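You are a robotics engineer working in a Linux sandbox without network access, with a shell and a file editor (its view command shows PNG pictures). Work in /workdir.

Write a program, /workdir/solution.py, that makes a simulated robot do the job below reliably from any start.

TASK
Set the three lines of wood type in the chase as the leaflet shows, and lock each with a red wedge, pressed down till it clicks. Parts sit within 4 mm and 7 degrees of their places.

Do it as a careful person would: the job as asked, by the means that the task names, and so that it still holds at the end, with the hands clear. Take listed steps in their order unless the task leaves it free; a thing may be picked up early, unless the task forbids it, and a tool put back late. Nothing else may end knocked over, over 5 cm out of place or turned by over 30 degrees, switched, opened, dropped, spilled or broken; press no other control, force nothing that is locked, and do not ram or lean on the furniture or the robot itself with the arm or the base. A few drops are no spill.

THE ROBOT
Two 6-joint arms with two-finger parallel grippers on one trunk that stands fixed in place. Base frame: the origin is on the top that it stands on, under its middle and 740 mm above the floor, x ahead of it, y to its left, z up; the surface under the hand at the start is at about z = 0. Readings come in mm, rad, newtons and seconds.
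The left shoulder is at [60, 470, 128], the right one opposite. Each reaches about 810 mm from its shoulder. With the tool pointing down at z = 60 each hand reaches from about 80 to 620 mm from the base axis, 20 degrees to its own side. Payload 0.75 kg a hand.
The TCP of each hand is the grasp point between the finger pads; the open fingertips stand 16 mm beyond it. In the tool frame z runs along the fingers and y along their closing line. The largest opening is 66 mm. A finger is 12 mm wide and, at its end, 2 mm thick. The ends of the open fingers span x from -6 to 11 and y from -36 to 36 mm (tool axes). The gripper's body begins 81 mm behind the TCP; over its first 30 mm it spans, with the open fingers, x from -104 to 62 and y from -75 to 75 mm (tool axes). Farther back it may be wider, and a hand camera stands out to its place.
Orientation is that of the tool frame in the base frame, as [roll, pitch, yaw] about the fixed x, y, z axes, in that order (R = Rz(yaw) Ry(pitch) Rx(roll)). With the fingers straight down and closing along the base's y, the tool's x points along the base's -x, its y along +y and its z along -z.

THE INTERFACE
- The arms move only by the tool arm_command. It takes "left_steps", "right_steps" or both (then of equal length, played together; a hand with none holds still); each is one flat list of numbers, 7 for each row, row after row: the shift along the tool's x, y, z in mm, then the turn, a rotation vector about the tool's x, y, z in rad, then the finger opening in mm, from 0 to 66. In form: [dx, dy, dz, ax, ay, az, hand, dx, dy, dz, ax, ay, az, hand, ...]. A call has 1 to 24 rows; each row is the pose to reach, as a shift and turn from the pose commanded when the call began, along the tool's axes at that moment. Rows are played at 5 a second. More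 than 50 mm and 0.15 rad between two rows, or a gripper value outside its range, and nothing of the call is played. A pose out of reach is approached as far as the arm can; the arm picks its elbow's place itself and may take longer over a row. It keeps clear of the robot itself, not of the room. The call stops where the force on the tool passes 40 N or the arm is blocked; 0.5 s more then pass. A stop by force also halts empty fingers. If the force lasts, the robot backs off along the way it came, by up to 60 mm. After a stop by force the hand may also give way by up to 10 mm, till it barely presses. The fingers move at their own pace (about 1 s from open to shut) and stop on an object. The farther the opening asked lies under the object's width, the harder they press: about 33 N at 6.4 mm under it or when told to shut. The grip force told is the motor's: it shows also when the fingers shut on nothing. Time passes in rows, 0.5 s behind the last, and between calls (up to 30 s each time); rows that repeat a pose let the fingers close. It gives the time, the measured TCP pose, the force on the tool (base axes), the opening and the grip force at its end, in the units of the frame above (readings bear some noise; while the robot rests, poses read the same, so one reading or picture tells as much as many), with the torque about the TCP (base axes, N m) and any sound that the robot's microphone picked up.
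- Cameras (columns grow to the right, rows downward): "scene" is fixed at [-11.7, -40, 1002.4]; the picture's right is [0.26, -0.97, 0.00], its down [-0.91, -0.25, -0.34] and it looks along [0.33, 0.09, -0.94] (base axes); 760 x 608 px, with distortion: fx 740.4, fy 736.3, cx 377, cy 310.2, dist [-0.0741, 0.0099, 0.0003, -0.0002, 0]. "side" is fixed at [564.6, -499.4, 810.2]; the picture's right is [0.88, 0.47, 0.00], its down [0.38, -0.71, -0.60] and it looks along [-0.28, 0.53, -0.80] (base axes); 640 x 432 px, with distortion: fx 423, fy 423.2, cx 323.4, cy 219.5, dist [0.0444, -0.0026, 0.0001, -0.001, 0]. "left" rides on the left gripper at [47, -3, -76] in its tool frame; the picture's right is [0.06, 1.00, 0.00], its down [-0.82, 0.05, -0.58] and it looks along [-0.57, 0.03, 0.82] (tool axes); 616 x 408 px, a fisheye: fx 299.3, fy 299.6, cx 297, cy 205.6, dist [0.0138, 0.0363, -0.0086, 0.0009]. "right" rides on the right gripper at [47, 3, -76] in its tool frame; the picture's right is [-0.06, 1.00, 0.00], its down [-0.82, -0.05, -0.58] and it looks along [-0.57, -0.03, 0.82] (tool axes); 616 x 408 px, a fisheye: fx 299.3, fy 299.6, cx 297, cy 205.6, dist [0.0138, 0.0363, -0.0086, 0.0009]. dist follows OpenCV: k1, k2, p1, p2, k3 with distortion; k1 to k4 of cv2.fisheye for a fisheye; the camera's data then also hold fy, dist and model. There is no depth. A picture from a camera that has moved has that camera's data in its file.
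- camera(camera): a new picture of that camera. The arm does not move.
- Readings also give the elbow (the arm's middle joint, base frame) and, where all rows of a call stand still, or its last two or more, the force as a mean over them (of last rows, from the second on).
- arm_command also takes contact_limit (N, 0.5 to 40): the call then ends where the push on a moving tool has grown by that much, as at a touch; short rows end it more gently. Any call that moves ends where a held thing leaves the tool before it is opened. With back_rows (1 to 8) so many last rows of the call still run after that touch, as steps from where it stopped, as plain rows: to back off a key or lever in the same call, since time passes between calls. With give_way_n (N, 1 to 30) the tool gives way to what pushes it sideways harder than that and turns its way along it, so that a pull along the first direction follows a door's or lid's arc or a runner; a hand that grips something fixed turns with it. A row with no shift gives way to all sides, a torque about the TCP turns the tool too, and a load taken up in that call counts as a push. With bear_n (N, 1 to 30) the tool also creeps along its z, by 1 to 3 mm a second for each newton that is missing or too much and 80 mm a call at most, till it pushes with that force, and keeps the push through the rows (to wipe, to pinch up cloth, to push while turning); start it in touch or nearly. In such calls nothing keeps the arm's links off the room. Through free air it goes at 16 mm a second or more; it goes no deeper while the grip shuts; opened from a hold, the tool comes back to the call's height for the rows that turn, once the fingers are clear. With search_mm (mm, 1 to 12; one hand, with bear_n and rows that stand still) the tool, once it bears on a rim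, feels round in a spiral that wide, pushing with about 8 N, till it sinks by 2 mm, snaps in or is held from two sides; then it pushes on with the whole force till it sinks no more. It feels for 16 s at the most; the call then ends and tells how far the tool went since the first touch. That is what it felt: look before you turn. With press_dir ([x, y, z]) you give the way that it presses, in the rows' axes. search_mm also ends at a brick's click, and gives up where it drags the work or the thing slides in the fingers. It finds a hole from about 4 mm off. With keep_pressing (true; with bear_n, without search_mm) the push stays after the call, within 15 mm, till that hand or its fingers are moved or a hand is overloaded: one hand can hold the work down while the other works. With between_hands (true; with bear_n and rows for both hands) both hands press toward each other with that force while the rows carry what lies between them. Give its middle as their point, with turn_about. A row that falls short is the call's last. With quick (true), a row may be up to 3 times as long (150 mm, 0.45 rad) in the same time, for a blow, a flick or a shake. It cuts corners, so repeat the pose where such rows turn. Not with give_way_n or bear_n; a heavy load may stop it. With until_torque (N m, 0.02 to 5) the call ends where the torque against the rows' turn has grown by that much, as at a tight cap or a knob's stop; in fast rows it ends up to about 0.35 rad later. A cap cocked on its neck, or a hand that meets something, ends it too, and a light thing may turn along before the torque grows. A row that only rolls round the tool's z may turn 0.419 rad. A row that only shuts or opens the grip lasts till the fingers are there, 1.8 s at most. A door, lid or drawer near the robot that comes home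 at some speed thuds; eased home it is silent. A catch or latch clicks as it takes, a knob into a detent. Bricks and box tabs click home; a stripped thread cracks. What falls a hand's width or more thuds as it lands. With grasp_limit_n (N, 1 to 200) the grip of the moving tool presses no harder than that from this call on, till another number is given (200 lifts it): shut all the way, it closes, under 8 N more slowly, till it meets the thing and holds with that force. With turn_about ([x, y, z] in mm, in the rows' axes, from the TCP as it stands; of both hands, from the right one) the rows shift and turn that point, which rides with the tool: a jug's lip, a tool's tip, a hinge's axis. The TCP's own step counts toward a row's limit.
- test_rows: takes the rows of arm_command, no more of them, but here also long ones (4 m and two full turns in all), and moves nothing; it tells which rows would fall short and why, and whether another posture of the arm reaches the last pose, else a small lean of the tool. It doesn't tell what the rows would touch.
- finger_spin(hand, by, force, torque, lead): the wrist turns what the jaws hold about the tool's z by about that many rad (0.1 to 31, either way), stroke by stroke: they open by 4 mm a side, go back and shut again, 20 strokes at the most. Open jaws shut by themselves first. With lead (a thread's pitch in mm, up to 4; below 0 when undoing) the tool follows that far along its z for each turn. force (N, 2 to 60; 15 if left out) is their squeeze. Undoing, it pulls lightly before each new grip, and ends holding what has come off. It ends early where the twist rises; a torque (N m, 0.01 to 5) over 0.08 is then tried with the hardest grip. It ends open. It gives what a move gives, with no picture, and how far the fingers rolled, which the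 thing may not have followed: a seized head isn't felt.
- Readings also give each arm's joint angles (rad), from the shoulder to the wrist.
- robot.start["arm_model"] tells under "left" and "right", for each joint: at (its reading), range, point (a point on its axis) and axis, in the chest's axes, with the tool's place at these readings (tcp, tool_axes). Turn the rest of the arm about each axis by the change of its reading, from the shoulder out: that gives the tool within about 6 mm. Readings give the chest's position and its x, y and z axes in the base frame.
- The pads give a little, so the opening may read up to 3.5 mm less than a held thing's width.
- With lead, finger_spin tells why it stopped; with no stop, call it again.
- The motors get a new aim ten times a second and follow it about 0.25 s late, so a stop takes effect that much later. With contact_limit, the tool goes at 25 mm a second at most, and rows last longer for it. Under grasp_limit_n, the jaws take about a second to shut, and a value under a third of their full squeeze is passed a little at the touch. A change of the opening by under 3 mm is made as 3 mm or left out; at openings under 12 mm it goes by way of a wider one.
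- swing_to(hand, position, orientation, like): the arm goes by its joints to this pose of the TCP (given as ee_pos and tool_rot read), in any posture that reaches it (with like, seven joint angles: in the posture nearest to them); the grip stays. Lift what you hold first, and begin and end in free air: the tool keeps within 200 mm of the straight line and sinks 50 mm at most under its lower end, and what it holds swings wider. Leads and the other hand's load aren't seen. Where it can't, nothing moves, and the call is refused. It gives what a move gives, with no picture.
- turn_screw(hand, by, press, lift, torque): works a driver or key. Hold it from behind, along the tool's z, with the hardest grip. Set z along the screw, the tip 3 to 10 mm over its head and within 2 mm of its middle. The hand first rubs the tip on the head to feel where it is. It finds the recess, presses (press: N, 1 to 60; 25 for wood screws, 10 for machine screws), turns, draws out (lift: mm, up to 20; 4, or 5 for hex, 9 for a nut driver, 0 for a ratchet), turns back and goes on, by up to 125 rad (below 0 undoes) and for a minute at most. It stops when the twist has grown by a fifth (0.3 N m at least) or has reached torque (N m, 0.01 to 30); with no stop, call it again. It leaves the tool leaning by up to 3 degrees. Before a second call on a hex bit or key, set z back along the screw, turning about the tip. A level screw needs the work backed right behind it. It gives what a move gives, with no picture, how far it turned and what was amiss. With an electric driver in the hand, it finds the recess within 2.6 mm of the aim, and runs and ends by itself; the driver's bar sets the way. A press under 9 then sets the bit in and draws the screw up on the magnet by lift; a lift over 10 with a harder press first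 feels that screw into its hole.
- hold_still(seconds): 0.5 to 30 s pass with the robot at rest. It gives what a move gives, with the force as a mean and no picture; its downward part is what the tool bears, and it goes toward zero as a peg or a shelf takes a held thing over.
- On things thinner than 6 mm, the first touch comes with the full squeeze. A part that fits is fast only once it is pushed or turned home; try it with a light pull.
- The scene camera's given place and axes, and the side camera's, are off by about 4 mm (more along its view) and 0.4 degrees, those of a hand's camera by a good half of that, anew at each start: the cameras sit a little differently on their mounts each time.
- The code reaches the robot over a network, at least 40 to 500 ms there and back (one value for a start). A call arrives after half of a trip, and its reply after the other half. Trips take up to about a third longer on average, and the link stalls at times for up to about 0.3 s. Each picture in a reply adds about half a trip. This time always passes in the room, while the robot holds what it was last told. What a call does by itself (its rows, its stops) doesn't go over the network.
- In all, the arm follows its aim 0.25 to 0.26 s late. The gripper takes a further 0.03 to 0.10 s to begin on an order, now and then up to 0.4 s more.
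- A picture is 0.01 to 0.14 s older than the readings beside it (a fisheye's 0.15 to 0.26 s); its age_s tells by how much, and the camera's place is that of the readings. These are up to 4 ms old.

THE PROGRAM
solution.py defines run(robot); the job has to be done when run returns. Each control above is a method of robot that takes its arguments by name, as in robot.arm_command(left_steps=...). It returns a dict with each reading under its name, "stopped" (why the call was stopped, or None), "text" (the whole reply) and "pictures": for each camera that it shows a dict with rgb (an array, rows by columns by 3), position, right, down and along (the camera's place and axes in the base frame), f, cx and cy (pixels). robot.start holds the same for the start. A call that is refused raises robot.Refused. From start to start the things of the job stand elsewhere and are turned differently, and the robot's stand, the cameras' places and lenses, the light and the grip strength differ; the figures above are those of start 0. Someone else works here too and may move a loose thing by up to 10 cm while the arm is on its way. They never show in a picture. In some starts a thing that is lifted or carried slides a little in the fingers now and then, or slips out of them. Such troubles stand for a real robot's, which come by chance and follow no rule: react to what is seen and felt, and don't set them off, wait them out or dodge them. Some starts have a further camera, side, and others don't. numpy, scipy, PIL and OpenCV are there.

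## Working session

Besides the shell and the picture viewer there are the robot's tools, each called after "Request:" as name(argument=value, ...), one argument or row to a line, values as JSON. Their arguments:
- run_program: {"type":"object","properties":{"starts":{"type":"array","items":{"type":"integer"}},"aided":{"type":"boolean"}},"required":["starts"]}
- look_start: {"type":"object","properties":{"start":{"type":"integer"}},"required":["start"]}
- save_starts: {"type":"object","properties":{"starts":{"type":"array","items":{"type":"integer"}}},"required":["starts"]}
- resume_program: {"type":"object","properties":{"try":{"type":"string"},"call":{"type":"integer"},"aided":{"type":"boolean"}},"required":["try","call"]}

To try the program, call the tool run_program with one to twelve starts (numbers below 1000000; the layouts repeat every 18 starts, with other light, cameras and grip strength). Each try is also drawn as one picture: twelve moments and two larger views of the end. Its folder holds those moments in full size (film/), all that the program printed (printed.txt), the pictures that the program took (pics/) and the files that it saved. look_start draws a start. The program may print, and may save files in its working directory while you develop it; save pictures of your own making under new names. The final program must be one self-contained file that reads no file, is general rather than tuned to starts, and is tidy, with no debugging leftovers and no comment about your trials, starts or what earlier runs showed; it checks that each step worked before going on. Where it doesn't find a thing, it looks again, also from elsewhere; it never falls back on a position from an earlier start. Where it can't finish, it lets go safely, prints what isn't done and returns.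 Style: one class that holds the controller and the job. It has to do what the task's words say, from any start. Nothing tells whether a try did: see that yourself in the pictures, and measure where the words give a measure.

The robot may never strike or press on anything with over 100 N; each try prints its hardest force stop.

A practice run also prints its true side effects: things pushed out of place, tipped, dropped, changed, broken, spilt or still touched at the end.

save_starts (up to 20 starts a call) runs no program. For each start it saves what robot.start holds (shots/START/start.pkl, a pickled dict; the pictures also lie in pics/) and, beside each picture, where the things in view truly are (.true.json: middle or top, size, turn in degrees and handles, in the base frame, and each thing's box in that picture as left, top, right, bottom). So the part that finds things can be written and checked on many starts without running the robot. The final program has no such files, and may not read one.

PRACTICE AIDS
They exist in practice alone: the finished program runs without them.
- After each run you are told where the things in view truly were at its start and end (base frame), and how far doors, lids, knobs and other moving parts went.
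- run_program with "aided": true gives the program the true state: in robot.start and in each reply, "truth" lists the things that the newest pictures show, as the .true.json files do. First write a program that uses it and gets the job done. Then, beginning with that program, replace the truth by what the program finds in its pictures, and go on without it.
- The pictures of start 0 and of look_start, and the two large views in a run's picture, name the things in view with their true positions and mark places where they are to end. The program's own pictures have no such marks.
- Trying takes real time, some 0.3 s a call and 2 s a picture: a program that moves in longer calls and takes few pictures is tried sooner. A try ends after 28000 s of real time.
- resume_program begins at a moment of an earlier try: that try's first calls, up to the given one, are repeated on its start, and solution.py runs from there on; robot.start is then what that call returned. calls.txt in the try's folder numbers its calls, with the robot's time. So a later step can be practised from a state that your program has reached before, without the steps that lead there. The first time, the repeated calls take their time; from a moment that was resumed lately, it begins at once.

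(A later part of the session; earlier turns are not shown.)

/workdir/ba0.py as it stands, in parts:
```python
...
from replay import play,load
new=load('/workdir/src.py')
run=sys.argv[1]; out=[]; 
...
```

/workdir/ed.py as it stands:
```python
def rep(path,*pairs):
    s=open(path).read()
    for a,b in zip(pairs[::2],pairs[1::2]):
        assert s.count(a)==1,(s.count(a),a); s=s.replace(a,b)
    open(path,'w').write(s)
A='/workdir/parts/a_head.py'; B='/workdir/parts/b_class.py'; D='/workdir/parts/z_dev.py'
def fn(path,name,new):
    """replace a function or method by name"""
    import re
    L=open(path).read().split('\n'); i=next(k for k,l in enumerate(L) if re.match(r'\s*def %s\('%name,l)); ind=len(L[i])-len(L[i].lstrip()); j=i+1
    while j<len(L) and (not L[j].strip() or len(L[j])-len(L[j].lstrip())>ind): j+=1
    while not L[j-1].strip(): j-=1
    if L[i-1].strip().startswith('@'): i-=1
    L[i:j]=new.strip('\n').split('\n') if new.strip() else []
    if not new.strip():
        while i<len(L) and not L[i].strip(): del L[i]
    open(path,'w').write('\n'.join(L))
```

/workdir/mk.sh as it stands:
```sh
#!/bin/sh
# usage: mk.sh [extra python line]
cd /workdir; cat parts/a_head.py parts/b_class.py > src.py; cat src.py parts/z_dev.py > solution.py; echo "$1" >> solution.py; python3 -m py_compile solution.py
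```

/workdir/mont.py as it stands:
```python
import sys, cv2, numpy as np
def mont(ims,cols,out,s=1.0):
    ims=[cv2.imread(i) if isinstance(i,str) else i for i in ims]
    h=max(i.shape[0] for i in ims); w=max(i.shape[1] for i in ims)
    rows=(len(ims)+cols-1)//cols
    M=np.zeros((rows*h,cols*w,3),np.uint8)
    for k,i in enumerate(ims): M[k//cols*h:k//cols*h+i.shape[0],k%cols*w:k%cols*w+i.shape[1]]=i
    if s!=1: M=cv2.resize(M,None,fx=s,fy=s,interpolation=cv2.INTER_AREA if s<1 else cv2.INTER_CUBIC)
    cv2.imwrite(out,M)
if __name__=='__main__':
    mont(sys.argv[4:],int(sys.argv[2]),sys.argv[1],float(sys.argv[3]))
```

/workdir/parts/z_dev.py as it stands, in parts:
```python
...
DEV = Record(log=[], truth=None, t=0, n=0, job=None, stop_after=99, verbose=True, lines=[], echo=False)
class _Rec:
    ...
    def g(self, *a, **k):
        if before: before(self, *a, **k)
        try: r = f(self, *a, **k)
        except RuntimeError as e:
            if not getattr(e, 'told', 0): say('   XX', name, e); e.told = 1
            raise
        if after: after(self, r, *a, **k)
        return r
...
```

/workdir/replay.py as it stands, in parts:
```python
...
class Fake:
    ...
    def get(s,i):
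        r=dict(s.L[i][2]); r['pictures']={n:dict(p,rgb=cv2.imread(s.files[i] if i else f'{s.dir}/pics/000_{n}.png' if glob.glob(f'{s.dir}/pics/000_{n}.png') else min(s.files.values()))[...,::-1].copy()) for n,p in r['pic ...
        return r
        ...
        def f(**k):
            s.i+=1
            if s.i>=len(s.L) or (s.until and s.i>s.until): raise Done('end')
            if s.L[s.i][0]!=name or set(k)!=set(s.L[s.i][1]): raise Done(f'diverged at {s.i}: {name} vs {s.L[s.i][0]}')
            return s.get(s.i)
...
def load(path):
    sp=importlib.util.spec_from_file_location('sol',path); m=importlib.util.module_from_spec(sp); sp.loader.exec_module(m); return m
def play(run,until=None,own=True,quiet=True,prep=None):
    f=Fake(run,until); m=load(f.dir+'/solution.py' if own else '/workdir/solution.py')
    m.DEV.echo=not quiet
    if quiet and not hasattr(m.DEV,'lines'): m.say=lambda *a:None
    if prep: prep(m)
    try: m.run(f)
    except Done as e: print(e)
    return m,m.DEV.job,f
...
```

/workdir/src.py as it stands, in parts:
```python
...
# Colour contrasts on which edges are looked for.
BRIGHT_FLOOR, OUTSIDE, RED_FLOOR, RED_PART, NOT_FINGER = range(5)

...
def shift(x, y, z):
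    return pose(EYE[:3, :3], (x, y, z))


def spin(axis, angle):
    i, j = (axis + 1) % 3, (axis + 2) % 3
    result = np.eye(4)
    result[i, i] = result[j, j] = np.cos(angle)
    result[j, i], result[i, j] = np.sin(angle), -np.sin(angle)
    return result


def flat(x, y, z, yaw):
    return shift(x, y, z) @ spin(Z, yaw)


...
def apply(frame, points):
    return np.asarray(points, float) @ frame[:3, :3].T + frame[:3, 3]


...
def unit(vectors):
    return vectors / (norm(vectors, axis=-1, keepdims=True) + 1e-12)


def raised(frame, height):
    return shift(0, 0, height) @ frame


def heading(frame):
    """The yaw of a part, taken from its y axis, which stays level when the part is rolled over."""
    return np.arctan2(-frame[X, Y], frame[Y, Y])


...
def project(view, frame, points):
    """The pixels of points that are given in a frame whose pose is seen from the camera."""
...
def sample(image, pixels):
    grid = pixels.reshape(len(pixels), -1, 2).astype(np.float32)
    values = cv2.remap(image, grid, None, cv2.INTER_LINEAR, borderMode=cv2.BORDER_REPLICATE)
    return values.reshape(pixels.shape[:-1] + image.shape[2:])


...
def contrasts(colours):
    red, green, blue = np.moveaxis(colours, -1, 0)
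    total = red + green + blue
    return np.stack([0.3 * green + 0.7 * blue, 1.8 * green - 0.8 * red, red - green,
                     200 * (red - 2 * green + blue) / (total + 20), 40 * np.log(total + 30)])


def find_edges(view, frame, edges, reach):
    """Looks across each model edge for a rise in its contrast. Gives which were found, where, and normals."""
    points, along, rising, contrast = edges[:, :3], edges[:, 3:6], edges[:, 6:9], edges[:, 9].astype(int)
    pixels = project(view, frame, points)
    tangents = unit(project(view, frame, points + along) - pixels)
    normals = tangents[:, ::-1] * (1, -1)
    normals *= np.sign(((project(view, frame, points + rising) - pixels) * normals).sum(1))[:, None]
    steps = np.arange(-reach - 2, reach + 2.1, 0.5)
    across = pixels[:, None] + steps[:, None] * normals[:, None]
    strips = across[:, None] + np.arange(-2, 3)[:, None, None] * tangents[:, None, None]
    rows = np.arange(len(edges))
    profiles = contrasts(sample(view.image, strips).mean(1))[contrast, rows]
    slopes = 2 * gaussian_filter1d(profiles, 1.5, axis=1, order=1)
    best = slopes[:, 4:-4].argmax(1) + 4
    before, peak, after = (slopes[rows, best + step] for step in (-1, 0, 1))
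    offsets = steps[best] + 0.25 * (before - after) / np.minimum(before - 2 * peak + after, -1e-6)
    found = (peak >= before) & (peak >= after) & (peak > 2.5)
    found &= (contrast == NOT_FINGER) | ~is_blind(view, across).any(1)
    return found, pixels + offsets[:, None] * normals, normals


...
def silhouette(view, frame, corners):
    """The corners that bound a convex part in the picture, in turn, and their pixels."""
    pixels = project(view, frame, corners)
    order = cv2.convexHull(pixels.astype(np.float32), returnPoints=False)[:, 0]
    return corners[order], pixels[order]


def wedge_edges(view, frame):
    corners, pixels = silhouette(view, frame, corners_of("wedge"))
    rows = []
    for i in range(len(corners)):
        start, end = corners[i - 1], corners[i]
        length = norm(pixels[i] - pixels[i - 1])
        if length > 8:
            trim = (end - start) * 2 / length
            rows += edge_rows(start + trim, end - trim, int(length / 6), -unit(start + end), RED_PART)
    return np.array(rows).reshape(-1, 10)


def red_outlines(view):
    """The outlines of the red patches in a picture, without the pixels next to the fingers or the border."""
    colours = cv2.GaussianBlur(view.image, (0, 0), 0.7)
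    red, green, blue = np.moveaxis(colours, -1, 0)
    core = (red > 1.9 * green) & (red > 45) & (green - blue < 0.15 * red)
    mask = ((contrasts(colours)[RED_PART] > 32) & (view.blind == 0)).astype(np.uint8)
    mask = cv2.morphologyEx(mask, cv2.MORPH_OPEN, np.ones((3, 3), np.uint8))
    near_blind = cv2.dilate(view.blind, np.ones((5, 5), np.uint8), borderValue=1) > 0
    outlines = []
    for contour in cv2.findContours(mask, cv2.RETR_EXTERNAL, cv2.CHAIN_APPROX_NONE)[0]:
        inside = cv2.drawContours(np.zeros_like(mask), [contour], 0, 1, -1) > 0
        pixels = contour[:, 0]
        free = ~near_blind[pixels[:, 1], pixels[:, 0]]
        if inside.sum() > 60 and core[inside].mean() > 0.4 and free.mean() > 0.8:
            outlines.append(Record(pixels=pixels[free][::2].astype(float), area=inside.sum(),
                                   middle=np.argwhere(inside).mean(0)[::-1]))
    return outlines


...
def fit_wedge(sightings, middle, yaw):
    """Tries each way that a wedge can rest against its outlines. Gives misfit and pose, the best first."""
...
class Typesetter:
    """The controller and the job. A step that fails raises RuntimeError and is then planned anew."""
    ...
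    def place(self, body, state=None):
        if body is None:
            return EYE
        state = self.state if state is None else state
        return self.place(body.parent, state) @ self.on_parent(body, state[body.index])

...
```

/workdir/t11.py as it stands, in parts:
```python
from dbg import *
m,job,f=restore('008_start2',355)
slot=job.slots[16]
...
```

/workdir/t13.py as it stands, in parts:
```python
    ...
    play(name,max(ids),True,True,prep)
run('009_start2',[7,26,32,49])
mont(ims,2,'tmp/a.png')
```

```bash
cd /workdir && cat > w3.py <<'EOF'
import numpy as np,cv2,pickle,sys
from types import SimpleNamespace as R
from replay import load
from mont import mont
m=load('/workdir/src.py')
np.set_printoptions(precision=2,suppress=True,linewidth=200)
D=sum((pickle.load(open(f'tmp/w_{r}.pkl','rb')) for r in ('008_start2','009_start2','008_start3')),[])
ims=[]
for d in D:
    v=R(**d['view']); F=m.inv(d['cam'])@d['F']; c=m.project(v,F,(0,0,0)); dist=np.linalg.norm(F[:3,3])
    s=dist/300*7.5; M=np.array([[s*1.6,0,130-c[0]*s*1.6],[0,s*1.6,110-c[1]*s*1.6]]); im=cv2.warpAffine(np.clip(v.image[...,::-1]*1.5,0,255).astype('uint8'),M,(260,220),flags=cv2.INTER_CUBIC)
    cv2.putText(im,'%s %d %d'%(d['run'][2]+d['run'][-1],d['n'],d['id']),(3,14),0,.5,(0,255,255),1); ims.append(im)
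    print(d['run'],d['n'],d['id'],d['F'][:3,3],d['F'][:3,2],round(dist),d['tracked'])
mont(ims,7,'tmp/a.png')
EOF
python3 w3.py
```

```text
008_start2 120 192 [298.21 198.18  13.1 ] [-0.78  0.62  0.  ] 225 False
008_start2 144 192 [298.21 198.18  13.1 ] [-0.78  0.62  0.  ] 225 False
008_start2 163 96 [ 277.09 -177.92   10.61] [ 0.74 -0.67  0.  ] 169 False
008_start2 264 96 [ 277.09 -177.92   10.61] [ 0.74 -0.67  0.  ] 139 False
008_start2 317 96 [ 277.09 -177.92   10.61] [ 0.74 -0.67  0.  ] 195 False
008_start2 353 96 [ 277.09 -177.92   10.61] [ 0.74 -0.67  0.  ] 164 False
008_start2 355 96 [ 275.49 -178.89   14.8 ] [ 0.72 -0.69  0.  ] 166 False
009_start2 3 96 [ 277.09 -177.92   10.61] [ 0.74 -0.67  0.  ] 164 False
009_start2 5 96 [ 275.76 -179.08   14.57] [ 0.73 -0.69  0.  ] 166 False
009_start2 7 96 [ 276.1  -177.35   16.94] [ 0.72 -0.7  -0.02] 126 True
009_start2 16 192 [298.21 198.18  13.1 ] [-0.78  0.62  0.  ] 168 False
009_start2 16 252 [453.92 200.2   11.39] [-0.89  0.46  0.  ] 202 False
009_start2 18 192 [298.69 196.64  13.72] [-0.78  0.63  0.  ] 168 False
009_start2 21 192 [297.73 198.97  14.  ] [-0.77  0.64  0.01] 129 True
009_start2 32 192 [195.17   2.15  13.91] [ 0.71 -0.71  0.01] 132 True
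009_start2 40 252 [453.92 200.2   11.39] [-0.89  0.46  0.  ] 166 False
009_start2 42 252 [452.53 198.7   14.4 ] [-0.87  0.49  0.  ] 167 False
009_start2 45 252 [449.6  200.55  13.98] [-0.86  0.51  0.  ] 127 True
009_start2 49 276 [191.93   4.61  10.54] [ 0.71 -0.71  0.  ] 144 False
008_start3 78 126 [ 459.97 -221.92   10.67] [0.97 0.25 0.  ] 195 False
008_start3 80 126 [ 459.97 -221.92   10.67] [0.97 0.25 0.  ] 183 False
008_start3 87 126 [ 459.97 -221.92   10.67] [0.97 0.25 0.  ] 185 False
008_start3 93 126 [ 459.97 -221.92   10.67] [0.97 0.25 0.  ] 209 False
008_start3 95 126 [ 459.97 -221.92   10.67] [0.97 0.25 0.  ] 202 False
008_start3 102 126 [ 459.97 -221.92   10.67] [0.97 0.25 0.  ] 205 False
008_start3 114 126 [ 459.97 -221.92   10.67] [0.97 0.25 0.  ] 223 False
008_start3 121 126 [ 459.97 -221.92   10.67] [0.97 0.25 0.  ] 225 False
008_start3 124 126 [ 459.97 -221.92   10.67] [0.97 0.25 0.  ] 193 False
008_start3 142 204 [294.11 110.63  10.59] [-0.95 -0.3   0.  ] 219 False
008_start3 178 228 [385.01 171.72  11.91] [0.09 1.   0.  ] 158 False
008_start3 211 228 [385.01 171.72  11.91] [0.09 1.   0.  ] 169 False
008_start3 319 228 [385.01 171.72  11.91] [0.09 1.   0.  ] 165 False
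008_start3 343 204 [294.11 110.63  10.59] [-0.95 -0.3   0.  ] 223 False
008_start3 368 204 [294.11 110.63  10.59] [-0.95 -0.3   0.  ] 167 False
008_start3 368 294 [385.85 181.83  12.14] [-0.07 -1.    0.  ] 172 False
008_start3 370 204 [290.43 112.8   13.71] [-0.95 -0.32  0.  ] 168 False
```

View /workdir/tmp/a.png

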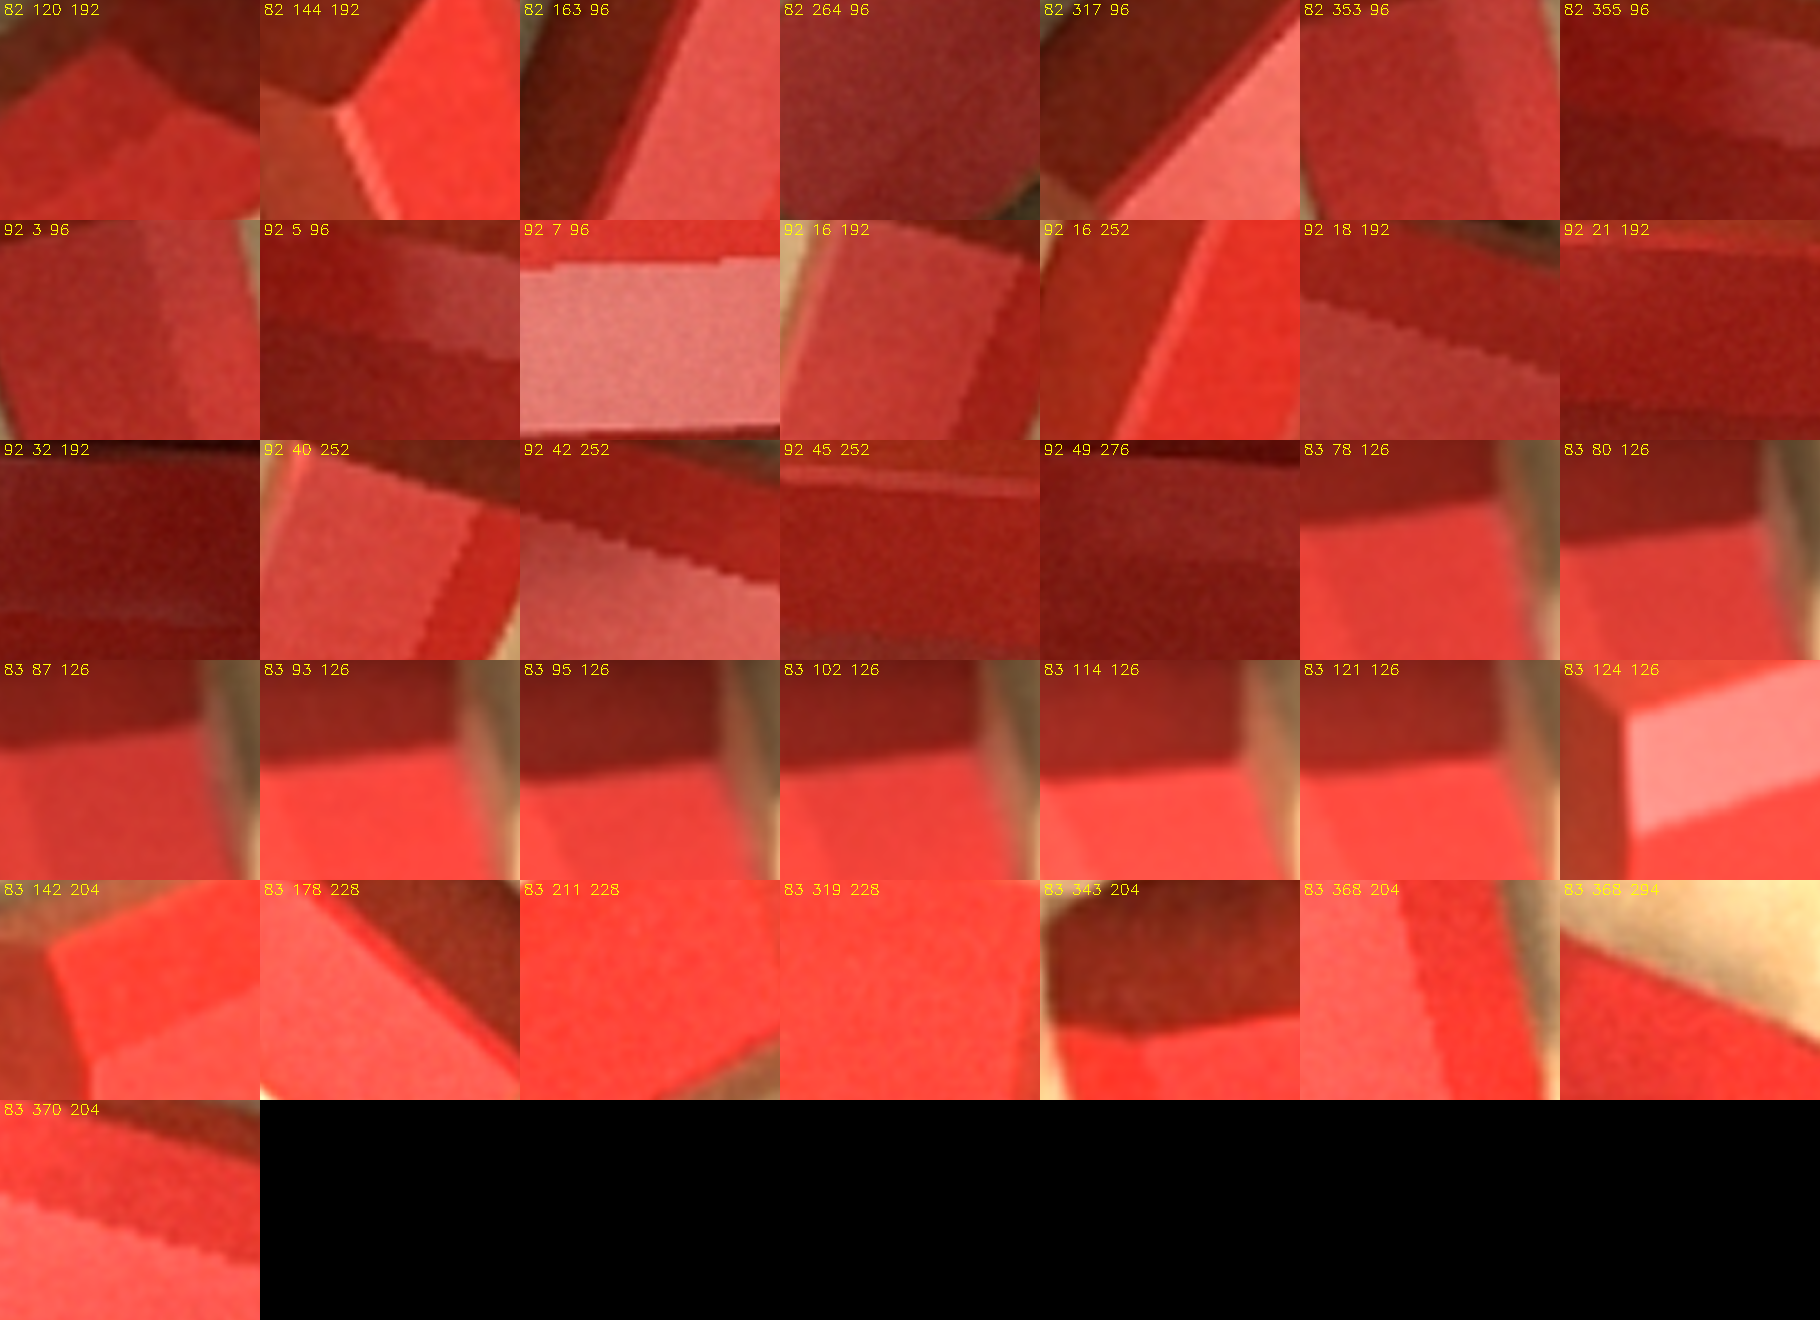

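```bash
cd /workdir && cat > w4.py <<'EOF'
import numpy as np,cv2,pickle,sys,itertools
from types import SimpleNamespace as R
from replay import load
from mont import mont
from scipy.optimize import least_squares
m=load('/workdir/src.py')
np.set_printoptions(precision=2,suppress=True,linewidth=200)
D=sum((pickle.load(open(f'tmp/w_{r}.pkl','rb')) for r in ('008_start2','009_start2','008_start3')),[])
def corners(p):
    t,l,h,tip,tap,c=p; t/=2;l/=2;h/=2
    prof=[(t-c,h,c),(t,h-c,c),(t-c,h-c,0),(t,tap-h,c),(t-c,tap-h,0),(tip/2,-h,c),(tip/2-.3*c,c-h,0)]
    return np.array([(s*x,e*(l-b),z) for s in(-1,1) for e in(-1,1) for x,z,b in prof])
groups={}
V=[]
for d in D:
    key=(d['run'][-1],tuple((d['F'][:2,3]/40).round())) 
    k=next((k for k,g in groups.items() if k[0]==key[0] and np.linalg.norm(g[:2,3]-d['F'][:2,3])<25),key); groups[k]=d['F']
    v=R(**d['view']); v.image=v.image.astype('float32')
    c=m.project(v,m.inv(d['cam'])@d['F'],(0,0,0))
    o=[o for o in m.red_outlines(v) if np.linalg.norm(o.middle-c)<25]
    if not o: continue
    fit=m.fit_wedge([(v,d['cam'],o[0].pixels)],d['F'][:3,3],m.heading(d['F']))
    F=min((f for f in fit if f[1][:3,2]@d['F'][:3,2]>.9),key=lambda f:f[0],default=(0,d['F']))[1]
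    E=m.wedge_edges(v,m.inv(d['cam'])@F); ok,px,n=m.find_edges(v,m.inv(d['cam'])@F,E,4)
    V.append((k,v,d['cam'],px[ok],d))
keys=list(groups); lev={k:0 if groups[k][0,3]<200 else 6 for k in keys}
def frame(k,x,p):
    F=groups[k]; G=m.flat(x[0],x[1],0,x[2])@m.spin(1,np.pi/2*np.sign(-F[2,0])); return m.raised(G,lev[k]-m.apply(G,corners(p))[:,2].min()+x[3])
x0=np.r_[15.8,29.5,20.6,8.1,6.5,1,np.concatenate([np.r_[groups[k][:2,3],m.heading(groups[k]),0] for k in keys]),np.zeros(3*len(V))]
def res(x,split=False,fix=None):
    p=x[:6].copy(); C=corners(p); out=[]; W=x[6:6+4*len(keys)].reshape(-1,4); S=x[6+4*len(keys):].reshape(-1,3)
    for (k,v,cam,px,d),s in zip(V,S):
        hull=m.silhouette(v,m.inv(m.shift(*s)@cam)@frame(k,W[keys.index(k)],p),C)[1]; nn=m.unit(hull-np.roll(hull,1,0))[:,::-1]*(1,-1)
        out.append(((px[:,None]-hull)*nn).sum(2).max(1)/.5)
    if split: return out
    return np.concatenate(out+[S.ravel()/1,W[:,3]/.2,[(p[5]-fix)*100]])
for c in (0.01,.5,1):
    x0[5]=c; f=least_squares(res,x0,loss='soft_l1',x_scale='jac',max_nfev=30,kwargs=dict(fix=c)); x0=f.x; print(f.x[:6],f.cost,len(f.fun))
S=f.x[6+4*len(keys):].reshape(-1,3)
for (k,v,cam,px,d),s,r in zip(V,S,res(f.x,True)): print(d['run'],d['n'],len(px),s,'%.2f'%(np.median(abs(r))*.5))
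EOF
time python3 w4.py
```

```text
[15.72 29.16 20.21  9.02  7.56  0.01] 566.9195523697373 1061
[16.35 29.25 20.24  9.15  7.07  0.5 ] 562.9134036650014 1061
[17.   29.35 20.26  9.32  6.73  1.  ] 567.4279034876774 1061
008_start2 120 16 [0.03 1.31 1.01] 0.23
008_start2 144 22 [-0.24 -1.23 -1.28] 0.17
008_start2 163 27 [-0.54  0.19 -0.75] 0.11
008_start2 264 34 [-0.54  0.43  0.93] 0.22
008_start2 317 25 [-0.47  0.23  0.33] 0.11
008_start2 353 30 [ 0.82  0.42 -1.78] 0.20
008_start2 355 26 [-0.64 -1.31 -1.42] 0.30
009_start2 3 30 [ 0.48  0.57 -1.59] 0.16
009_start2 5 26 [ 0.38  0.05 -0.29] 0.24
009_start2 7 35 [ 0.56 -2.93  2.19] 0.70
009_start2 16 27 [-0.98  0.65 -1.37] 0.14
009_start2 16 26 [-0.89  0.58 -0.93] 0.14
009_start2 18 28 [0.23 0.01 0.61] 0.49
009_start2 21 38 [ 0.94 -0.71 -0.69] 0.15
009_start2 32 34 [-2.14  1.73 -6.55] 0.29
009_start2 40 27 [-0.92 -0.11 -1.45] 0.22
009_start2 42 28 [0.44 0.38 0.12] 0.38
009_start2 45 36 [ 2.83 -1.11 -0.28] 0.15
009_start2 49 32 [ 2.14 -1.73 -3.81] 0.22
008_start3 78 22 [ 0.11 -0.82  0.87] 0.22
008_start3 80 23 [ 0.05 -0.43  0.7 ] 0.16
008_start3 87 23 [ 0.06 -0.86  0.68] 0.18
008_start3 93 19 [0.03 0.23 1.18] 0.17
008_start3 95 20 [-0.07  1.06  1.26] 0.27
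008_start3 102 20 [-0.07  0.22  1.01] 0.22
008_start3 114 17 [-0.17  1.03  2.14] 0.36
008_start3 121 17 [-0.    1.02  2.13] 0.36
008_start3 124 19 [ 0.06 -2.58 -2.05] 0.23
008_start3 142 23 [0.15 0.18 0.13] 0.91
008_start3 178 31 [0.97 0.04 3.4 ] 0.17
008_start3 211 30 [-0.51  0.65  2.34] 0.93
008_start3 319 32 [-0.32 -0.71  0.41] 0.42
008_start3 343 18 [-0.79 -0.48  0.75] 0.22
008_start3 368 29 [ 0.28 -0.12 -0.29] 0.08
008_start3 368 29 [ 0.06  0.   -0.02] 0.33
008_start3 370 26 [ 0.2   0.41 -0.8 ] 0.18
real	0m31.680s
user	0m36.557s
sys	0m0.261s
```

```bash
cd /workdir && cat > t14.py <<'EOF'
import numpy as np,cv2
from replay import play
np.set_printoptions(precision=2,suppress=True,linewidth=200)
def prep(m):
    f=m.Typesetter.command
    def g(self,arm,rows,**k):
        r=f(self,arm,rows,**k)
        print(m.DEV.n,arm.name,'tool',self.place(arm.tool)[:3,3],'z',self.place(arm.tool)[:3,2],'read',r[arm.name+'_ee_pos'],'F',r[arm.name+'_ft_force'],'w',arm.width, self.place(arm.held)[:3,3] if arm.held else '')
        return r
    m.Typesetter.command=g
play('009_start2',33,True,True,prep)
EOF
python3 t14.py | tail -14; python3 - <<'EOF'
import json,glob
for s in range(18):
    seen={}
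    for f in glob.glob(f'/workdir/shots/{s}/pics/*.true.json'):
        T=json.load(open(f)); T=T if isinstance(T,list) else T.get('things',T)
        for t in T:
            if t['centre'][2]<15: seen[t['name']]=t['centre']
    print(s,seen)
EOF
```

```text
17 left tool [317.5 186.2  85.4] z [ 0.2 -0.1 -1. ] read [317.5, 184.8, 85.7] F [0.5, -0.8, 3.5] w 65.9 
19 left tool [310.8 193.1  81.1] z [ 0.1 -0.  -1. ] read [310.9, 191.0, 81.2] F [-1.8, 1.7, -0.6] w 41.8 
20 left tool [300.  198.3  57.6] z [-0.  0. -1.] read [300.8, 196.4, 57.6] F [1.6, -0.6, 2.6] w 41.8 
22 left tool [297.9 197.8  26. ] z [-0.  0. -1.] read [298.2, 194.6, 27.5] F [1.2, -1.0, 2.4] w 41.8 
23 left tool [298.1 197.5  25.7] z [-0.  0. -1.] read [298.4, 194.3, 27.1] F [2.0, -2.9, 11.1] w 28.8 
24 left tool [264.9  95.1  82. ] z [-0.  0. -1.] read [264.0, 93.8, 82.5] F [-3.2, 5.3, -0.7] w 28.8 [265.6  96.   70.3]
25 left tool [193.3   3.4  56.5] z [ 0.  0. -1.] read [192.1, 3.1, 57.5] F [0.2, -2.0, 1.7] w 28.8 [194.1   2.7  44.8]
27 left tool [193.8   4.4  22. ] z [ 0. -0. -1.] read [192.3, 3.7, 22.7] F [0.4, -1.2, 1.7] w 28.8 [195.3   2.9  10.7]
28 left tool [193.4   3.9  21.7] z [ 0. -0. -1.] read [191.9, 3.2, 22.4] F [-1.3, 2.7, 15.0] w 28.8 [194.9   2.4  10.4]
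29 left tool [193.4   3.5  21.8] z [ 0. -0. -1.] read [191.9, 2.8, 22.5] F [-0.1, 1.0, 6.2] w 28.8 [194.9   2.   10.5]
30 left tool [193.8   3.5  21.9] z [ 0. -0. -1.] read [192.3, 2.8, 22.6] F [1.2, -0.3, 0.8] w 37.8 
31 left tool [194.9   4.6  57.7] z [ 0.1 -0.  -1. ] read [193.5, 4.1, 58.4] F [-0.8, 0.8, -4.2] w 37.8 
33 left tool [286.6 159.9 180.3] z [ 0. -0. -1.] read [287.2, 158.0, 180.1] F [3.8, -5.6, 1.4] w 65.9 
end
0 {'type chase': [276.0, 36.0, 7.0], 'letter l block': [510.0, 321.0, 12.0]}
1 {'type chase': [389.0, 10.0, 7.0], 'letter e block': [236.0, 149.0, 12.0]}
2 {'type chase': [311.0, 33.0, 7.0], 'letter e block': [226.0, 159.0, 12.0]}
3 {'type chase': [393.0, -68.0, 7.0], 'letter e block': [404.0, -462.0, 12.0]}
4 {'type chase': [375.0, 20.0, 7.0], 'letter g block': [506.0, 288.0, 12.0]}
5 {'type chase': [364.0, -56.0, 7.0]}
6 {'type chase': [261.0, 68.0, 7.0]}
7 {'type chase': [328.0, -42.0, 7.0]}
8 {'type chase': [260.0, 36.0, 7.0]}
9 {'type chase': [289.0, 42.0, 7.0]}
10 {'type chase': [372.0, 27.0, 7.0], 'letter a block': [504.0, -364.0, 12.0]}
11 {'type chase': [367.0, -6.0, 7.0]}
12 {'type chase': [351.0, 47.0, 7.0]}
13 {'type chase': [306.0, 34.0, 7.0]}
14 {'type chase': [338.0, -63.0, 7.0]}
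15 {'type chase': [297.0, 42.0, 7.0]}
16 {'type chase': [263.0, 36.0, 7.0], 'letter r block': [499.0, 325.0, 12.0]}
17 {'type chase': [307.0, 43.0, 7.0], 'letter t block': [328.0, 431.0, 12.0]}
```

```bash
cd /workdir && python3 - <<'EOF'
from ed import *
rep(A,'''    profiles = contrasts(sample(view.image, strips).mean(1))[contrast, rows]
    slopes = 2 * gaussian_filter1d(profiles, 1.5, axis=1, order=1)
    best = slopes[:, 4:-4].argmax(1) + 4
''','''    all_slopes = 2 * gaussian_filter1d(contrasts(sample(view.image, strips).mean(1)), 1.5, axis=2, order=1)
    slopes = all_slopes[contrast, rows]
    best = slopes[:, 4:-4].argmax(1) + 4
    if contrast[0] == RED_TINT:     # the tint picks the edge, but is biased to its darker side
        slopes = all_slopes[RED_AMOUNT]
        best = np.where(abs(steps - steps[best, None]) <= 1.5, slopes, -np.inf).argmax(1)
''',
'''                     200 * (red - 2 * green + blue) / (total + 20), 40 * np.log(total + 30)])''',
'''                     200 * (red - 2 * green + blue) / (total + 20), red - 2 * green + blue, 40 * np.log(total + 30)])''',
'BRIGHT_FLOOR, OUTSIDE, RED_FLOOR, RED_PART, NOT_FINGER = range(5)','BRIGHT_FLOOR, OUTSIDE, RED_FLOOR, RED_TINT, RED_AMOUNT, NOT_FINGER = range(6)',
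'-unit(start + end), RED_PART)','-unit(start + end), RED_TINT)','contrasts(colours)[RED_PART]','contrasts(colours)[RED_TINT]')
EOF
./mk.sh; python3 w4.py
```

```text
[15.89 29.51 20.49  9.12  7.72  0.01] 538.4255732983239 1052
[16.53 29.6  20.51  9.22  7.16  0.5 ] 538.6071421746227 1052
[17.18 29.7  20.53  9.39  6.84  1.  ] 547.8567119542664 1052
008_start2 120 16 [0.16 1.9  0.56] 0.21
008_start2 144 22 [-0.33 -0.81 -0.75] 0.19
008_start2 163 27 [-0.7   0.2  -0.76] 0.07
008_start2 264 34 [-0.57  0.8   2.18] 0.28
008_start2 317 24 [-0.7   0.15  0.31] 0.15
008_start2 353 30 [ 0.73  0.31 -1.6 ] 0.14
008_start2 355 26 [-0.35 -1.31 -1.96] 0.28
009_start2 3 30 [ 0.38  0.46 -1.4 ] 0.15
009_start2 5 25 [ 0.56  0.07 -0.65] 0.22
009_start2 7 35 [ 0.64 -3.11  2.91] 0.71
009_start2 16 27 [-1.11  0.68 -1.02] 0.22
009_start2 16 26 [-1.11  0.61 -0.43] 0.07
009_start2 18 27 [ 0.4  -0.25  0.9 ] 0.53
009_start2 21 38 [ 0.63 -0.7  -0.04] 0.22
009_start2 32 34 [-1.21  0.91 -2.73] 0.22
009_start2 40 26 [-0.87 -0.01 -1.03] 0.22
009_start2 42 28 [0.53 0.23 0.25] 0.30
009_start2 45 36 [ 2.61 -1.11  0.37] 0.13
009_start2 49 32 [ 1.21 -0.91 -1.21] 0.15
008_start3 78 22 [ 0.06 -0.8   0.6 ] 0.22
008_start3 80 23 [ 0.06 -0.1   0.87] 0.27
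008_start3 87 23 [ 0.03 -0.63  0.65] 0.22
008_start3 93 19 [0.09 0.44 1.18] 0.28
008_start3 95 18 [-0.05  0.87  1.16] 0.30
008_start3 102 20 [-0.02  0.15  0.9 ] 0.14
008_start3 114 17 [-0.1   0.65  2.03] 0.44
008_start3 121 16 [-0.05  0.21  1.69] 0.33
008_start3 124 19 [-0.02 -0.95 -1.25] 0.22
008_start3 142 22 [ 0.21 -0.    0.39] 0.48
008_start3 178 30 [ 1.03 -0.12  3.34] 0.20
008_start3 211 30 [-0.92  1.15  3.32] 1.09
008_start3 319 32 [-0.34 -0.74  0.69] 0.42
008_start3 343 18 [-1.    0.21  0.29] 0.29
008_start3 368 29 [ 0.34 -0.4  -0.33] 0.15
008_start3 368 29 [ 0.29 -0.04 -0.19] 0.29
008_start3 370 26 [ 0.18  0.17 -0.87] 0.19
```

```bash
cd /workdir && python3 - <<'EOF'
import pickle,numpy as np
np.set_printoptions(precision=1,suppress=True,linewidth=200)
P=pickle.load(open('tmp/guard.pkl','rb')); T=np.array([p[0] for p in P]); bad=np.array([p[1] for p in P])>0
side=np.array([1 if p[3]=='left' else -1 for p in P]); W=T[:,:3,3]-200*T[:,:3,2]
print(len(P),bad.sum(),T[:,:3,3].min(0),T[:,:3,3].max(0))
y=W[:,1]*side
for lo in range(-200,400,40):
    s=(y>=lo)&(y<lo+40)
    print(lo,s.sum(),'max bad x',W[s&bad,0].max().round() if (s&bad).any() else None,'min ok x',W[s&~bad,0].min().round() if (s&~bad).any() else None)
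EOF
sed -n '/^def run/,$p' runs/010_start2/solution.py | tail -45
```

```text
3119 253 [  91.4 -470.3   15. ] [517.1 451.1 279. ]
-200 0 max bad x None min ok x None
-160 0 max bad x None min ok x None
-120 90 max bad x 188.0 min ok x 187.0
-80 323 max bad x 184.0 min ok x 179.0
-40 304 max bad x 174.0 min ok x 168.0
0 349 max bad x 252.0 min ok x 160.0
40 305 max bad x 156.0 min ok x 151.0
80 328 max bad x 146.0 min ok x 143.0
120 397 max bad x 139.0 min ok x 132.0
160 237 max bad x 127.0 min ok x 130.0
200 177 max bad x 114.0 min ok x 120.0
240 137 max bad x None min ok x 138.0
280 131 max bad x None min ok x 126.0
320 123 max bad x None min ok x 234.0
360 120 max bad x None min ok x 229.0
def run(robot):
    rng=np.random.default_rng(1); s=robot.start; out=[]
    def rp(r,n): return pose(Rotation.from_euler("xyz", r[n+"_tool_rot"]).as_matrix(), r[n+"_ee_pos"])
    cur={}
    for n,side in (('right',-1),('left',1)):
        T=rp(s,n); G=shift(200,430*side,250)@spin(Y,np.pi); tw=twist_of(inv(T)@G)
        r=robot.arm_command(**{n+'_steps':np.ravel([np.r_[tw*(i+1)/14,42] for i in range(14)]).tolist()}); cur[n]=G
    for k in range(700):
        n,side=(('right',-1),('left',1))[k%2]; sh=shift(*np.add(s["chest position"], s["arm_model"][n]["point"][1]))
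        while True:
            T=flat(rng.uniform(90,290),rng.uniform(-160,160),rng.uniform(15,110),rng.uniform(-np.pi,np.pi))@spin(Y,np.pi+rng.choice([0,0,1,1,1])*rng.uniform(-.95,.95))
            q=inverse(inv(sh)@T)
            if (np.minimum(q-JOINT_LOW,JOINT_HIGH-q)>0).all() and -70<room_depth(T)<30 : break
        q0=inverse(inv(sh)@cur[n]); mid=q.copy(); mid[0]+=side*.45
        qs=list(np.linspace(q0,mid,9)[1:])+list(np.linspace(mid,q,13)[1:])
        Ts=[sh@forward(x) for x in qs]
        try: r=robot.test_rows(**{n+'_steps':np.ravel([np.r_[twist_of(inv(cur[n])@t),42] for t in Ts]).tolist()}); txt=r['text']
        except robot.Refused as e: txt='REFUSED '+str(e)
        out.append((n,Ts,qs,txt))
    for o in out[:6]: print(o[3])
    pickle.dump(out,open('guard.pkl','wb'))
```

```bash
cd /workdir && python3 - <<'EOF'
import pickle,numpy as np
np.set_printoptions(precision=3,suppress=True,linewidth=200)
P=pickle.load(open('tmp/guard.pkl','rb')); T=np.array([p[0] for p in P]); bad=np.array([p[1] for p in P])>0
side=np.array([1 if p[3]=='left' else -1 for p in P]); W=T[:,:3,3]-200*T[:,:3,2]; q=np.array([p[4] for p in P])
s=-q[:,0]*side; r=np.hypot(W[:,0]-60,W[:,1]-470*side)
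print(np.sort(s[bad])[:12], np.sort(s[~bad])[-12:])
for lo in range(240,620,40):
    k=(r>=lo)&(r<lo+40); print(lo,k.sum(),np.sort(s[k&bad])[:3],np.sort(s[k&~bad])[-3:])
for i in np.where(bad&(s<1.3))[0]: print(P[i][3],T[i,:3,3],T[i,:3,2],T[i,:3,0],q[i])
EOF
```

```text
[1.174 1.344 1.345 1.346 1.346 1.346 1.346 1.347 1.347 1.348 1.348 1.348] [1.344 1.344 1.345 1.345 1.345 1.345 1.345 1.346 1.346 1.346 1.347 1.348]
240 150 [1.369 1.372] [1.297 1.332 1.334]
280 233 [1.353 1.356 1.36 ] [1.333 1.342 1.343]
320 394 [1.344 1.348 1.348] [1.343 1.344 1.345]
360 380 [1.347 1.348 1.35 ] [1.343 1.346 1.348]
400 351 [1.351 1.351 1.352] [1.343 1.343 1.345]
440 412 [1.346 1.346 1.347] [1.345 1.346 1.347]
480 376 [1.174 1.346 1.348] [1.344 1.345 1.346]
520 359 [1.345 1.346 1.348] [1.343 1.344 1.344]
560 249 [1.348 1.349 1.351] [1.342 1.344 1.345]
600 0 [] []
left [158.359  13.974  33.648] [-0.469  0.011 -0.883] [ 0.883 -0.021 -0.469] [-1.174  0.824  1.179 -0.451  1.374  2.135]
```

```bash
cd /workdir && python3 - <<'EOF'
import pickle,numpy as np
from replay import load
m=load('/workdir/src.py')
np.set_printoptions(precision=1,suppress=True,linewidth=200)
P=pickle.load(open('tmp/guard.pkl','rb')); T=np.array([p[0] for p in P]); bad=np.array([p[1] for p in P])>0
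side=np.array([1 if p[3]=='left' else -1 for p in P]); q=np.array([p[4] for p in P]); s=-q[:,0]*side
def d(tool):
    mast = m.apply(m.inv(tool), [(0, 0, height) for height in range(0, 420, 30)])
    return m.norm(mast - np.clip(mast, m.BODY_LOW - (0, 0, 80), m.BODY_HIGH + (0, 0, 40)), axis=1).min()
D=np.array([d(t) for t in T]); k=s<1.34
print('bad',D[k&bad],'ok',np.sort(D[k&~bad])[:30])
for i in np.where(k&~bad)[0][np.argsort(D[k&~bad])[:8]]: print(T[i,:3,3],T[i,:3,2],T[i,:3,0],D[i])
EOF
```

```text
bad [85.3] ok [40.1 46.3 48.1 48.8 49.4 51.5 53.9 54.9 55.  55.  55.5 56.7 57.  59.2 59.5 60.  60.  60.1 60.2 60.9 61.1 61.6 61.9 62.2 62.9 63.8 64.4 64.5 64.6 65.3]
[125.9 -61.4 107.4] [-0.2  0.  -1. ] [ 1.  -0.1 -0.2] 40.067812130742915
[119.7  99.4  48.4] [-0.4  0.  -0.9] [ 0.9 -0.1 -0.4] 46.32100205015428
[101.7 -68.9  86.8] [-0.5 -0.1 -0.9] [-0.8 -0.3  0.5] 48.13951409982264
[132.2  43.8  83.9] [-0.2  0.2 -0.9] [ 0.7 -0.7 -0.3] 48.75450698287821
[92.2 21.2 90.8] [-0.4  0.  -0.9] [-0.9  0.1  0.4] 49.3657700811428
[128.3  34.3  91.5] [-0.1 -0.5 -0.9] [-0.1 -0.9  0.5] 51.48422913088462
[142.6 104.5  59.9] [-0. -0. -1.] [ 1.   0.1 -0. ] 53.914368949984656
[137.6 -50.7 101.5] [-0.2  0.1 -1. ] [ 0.9 -0.2 -0.2] 54.88262284949049
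```

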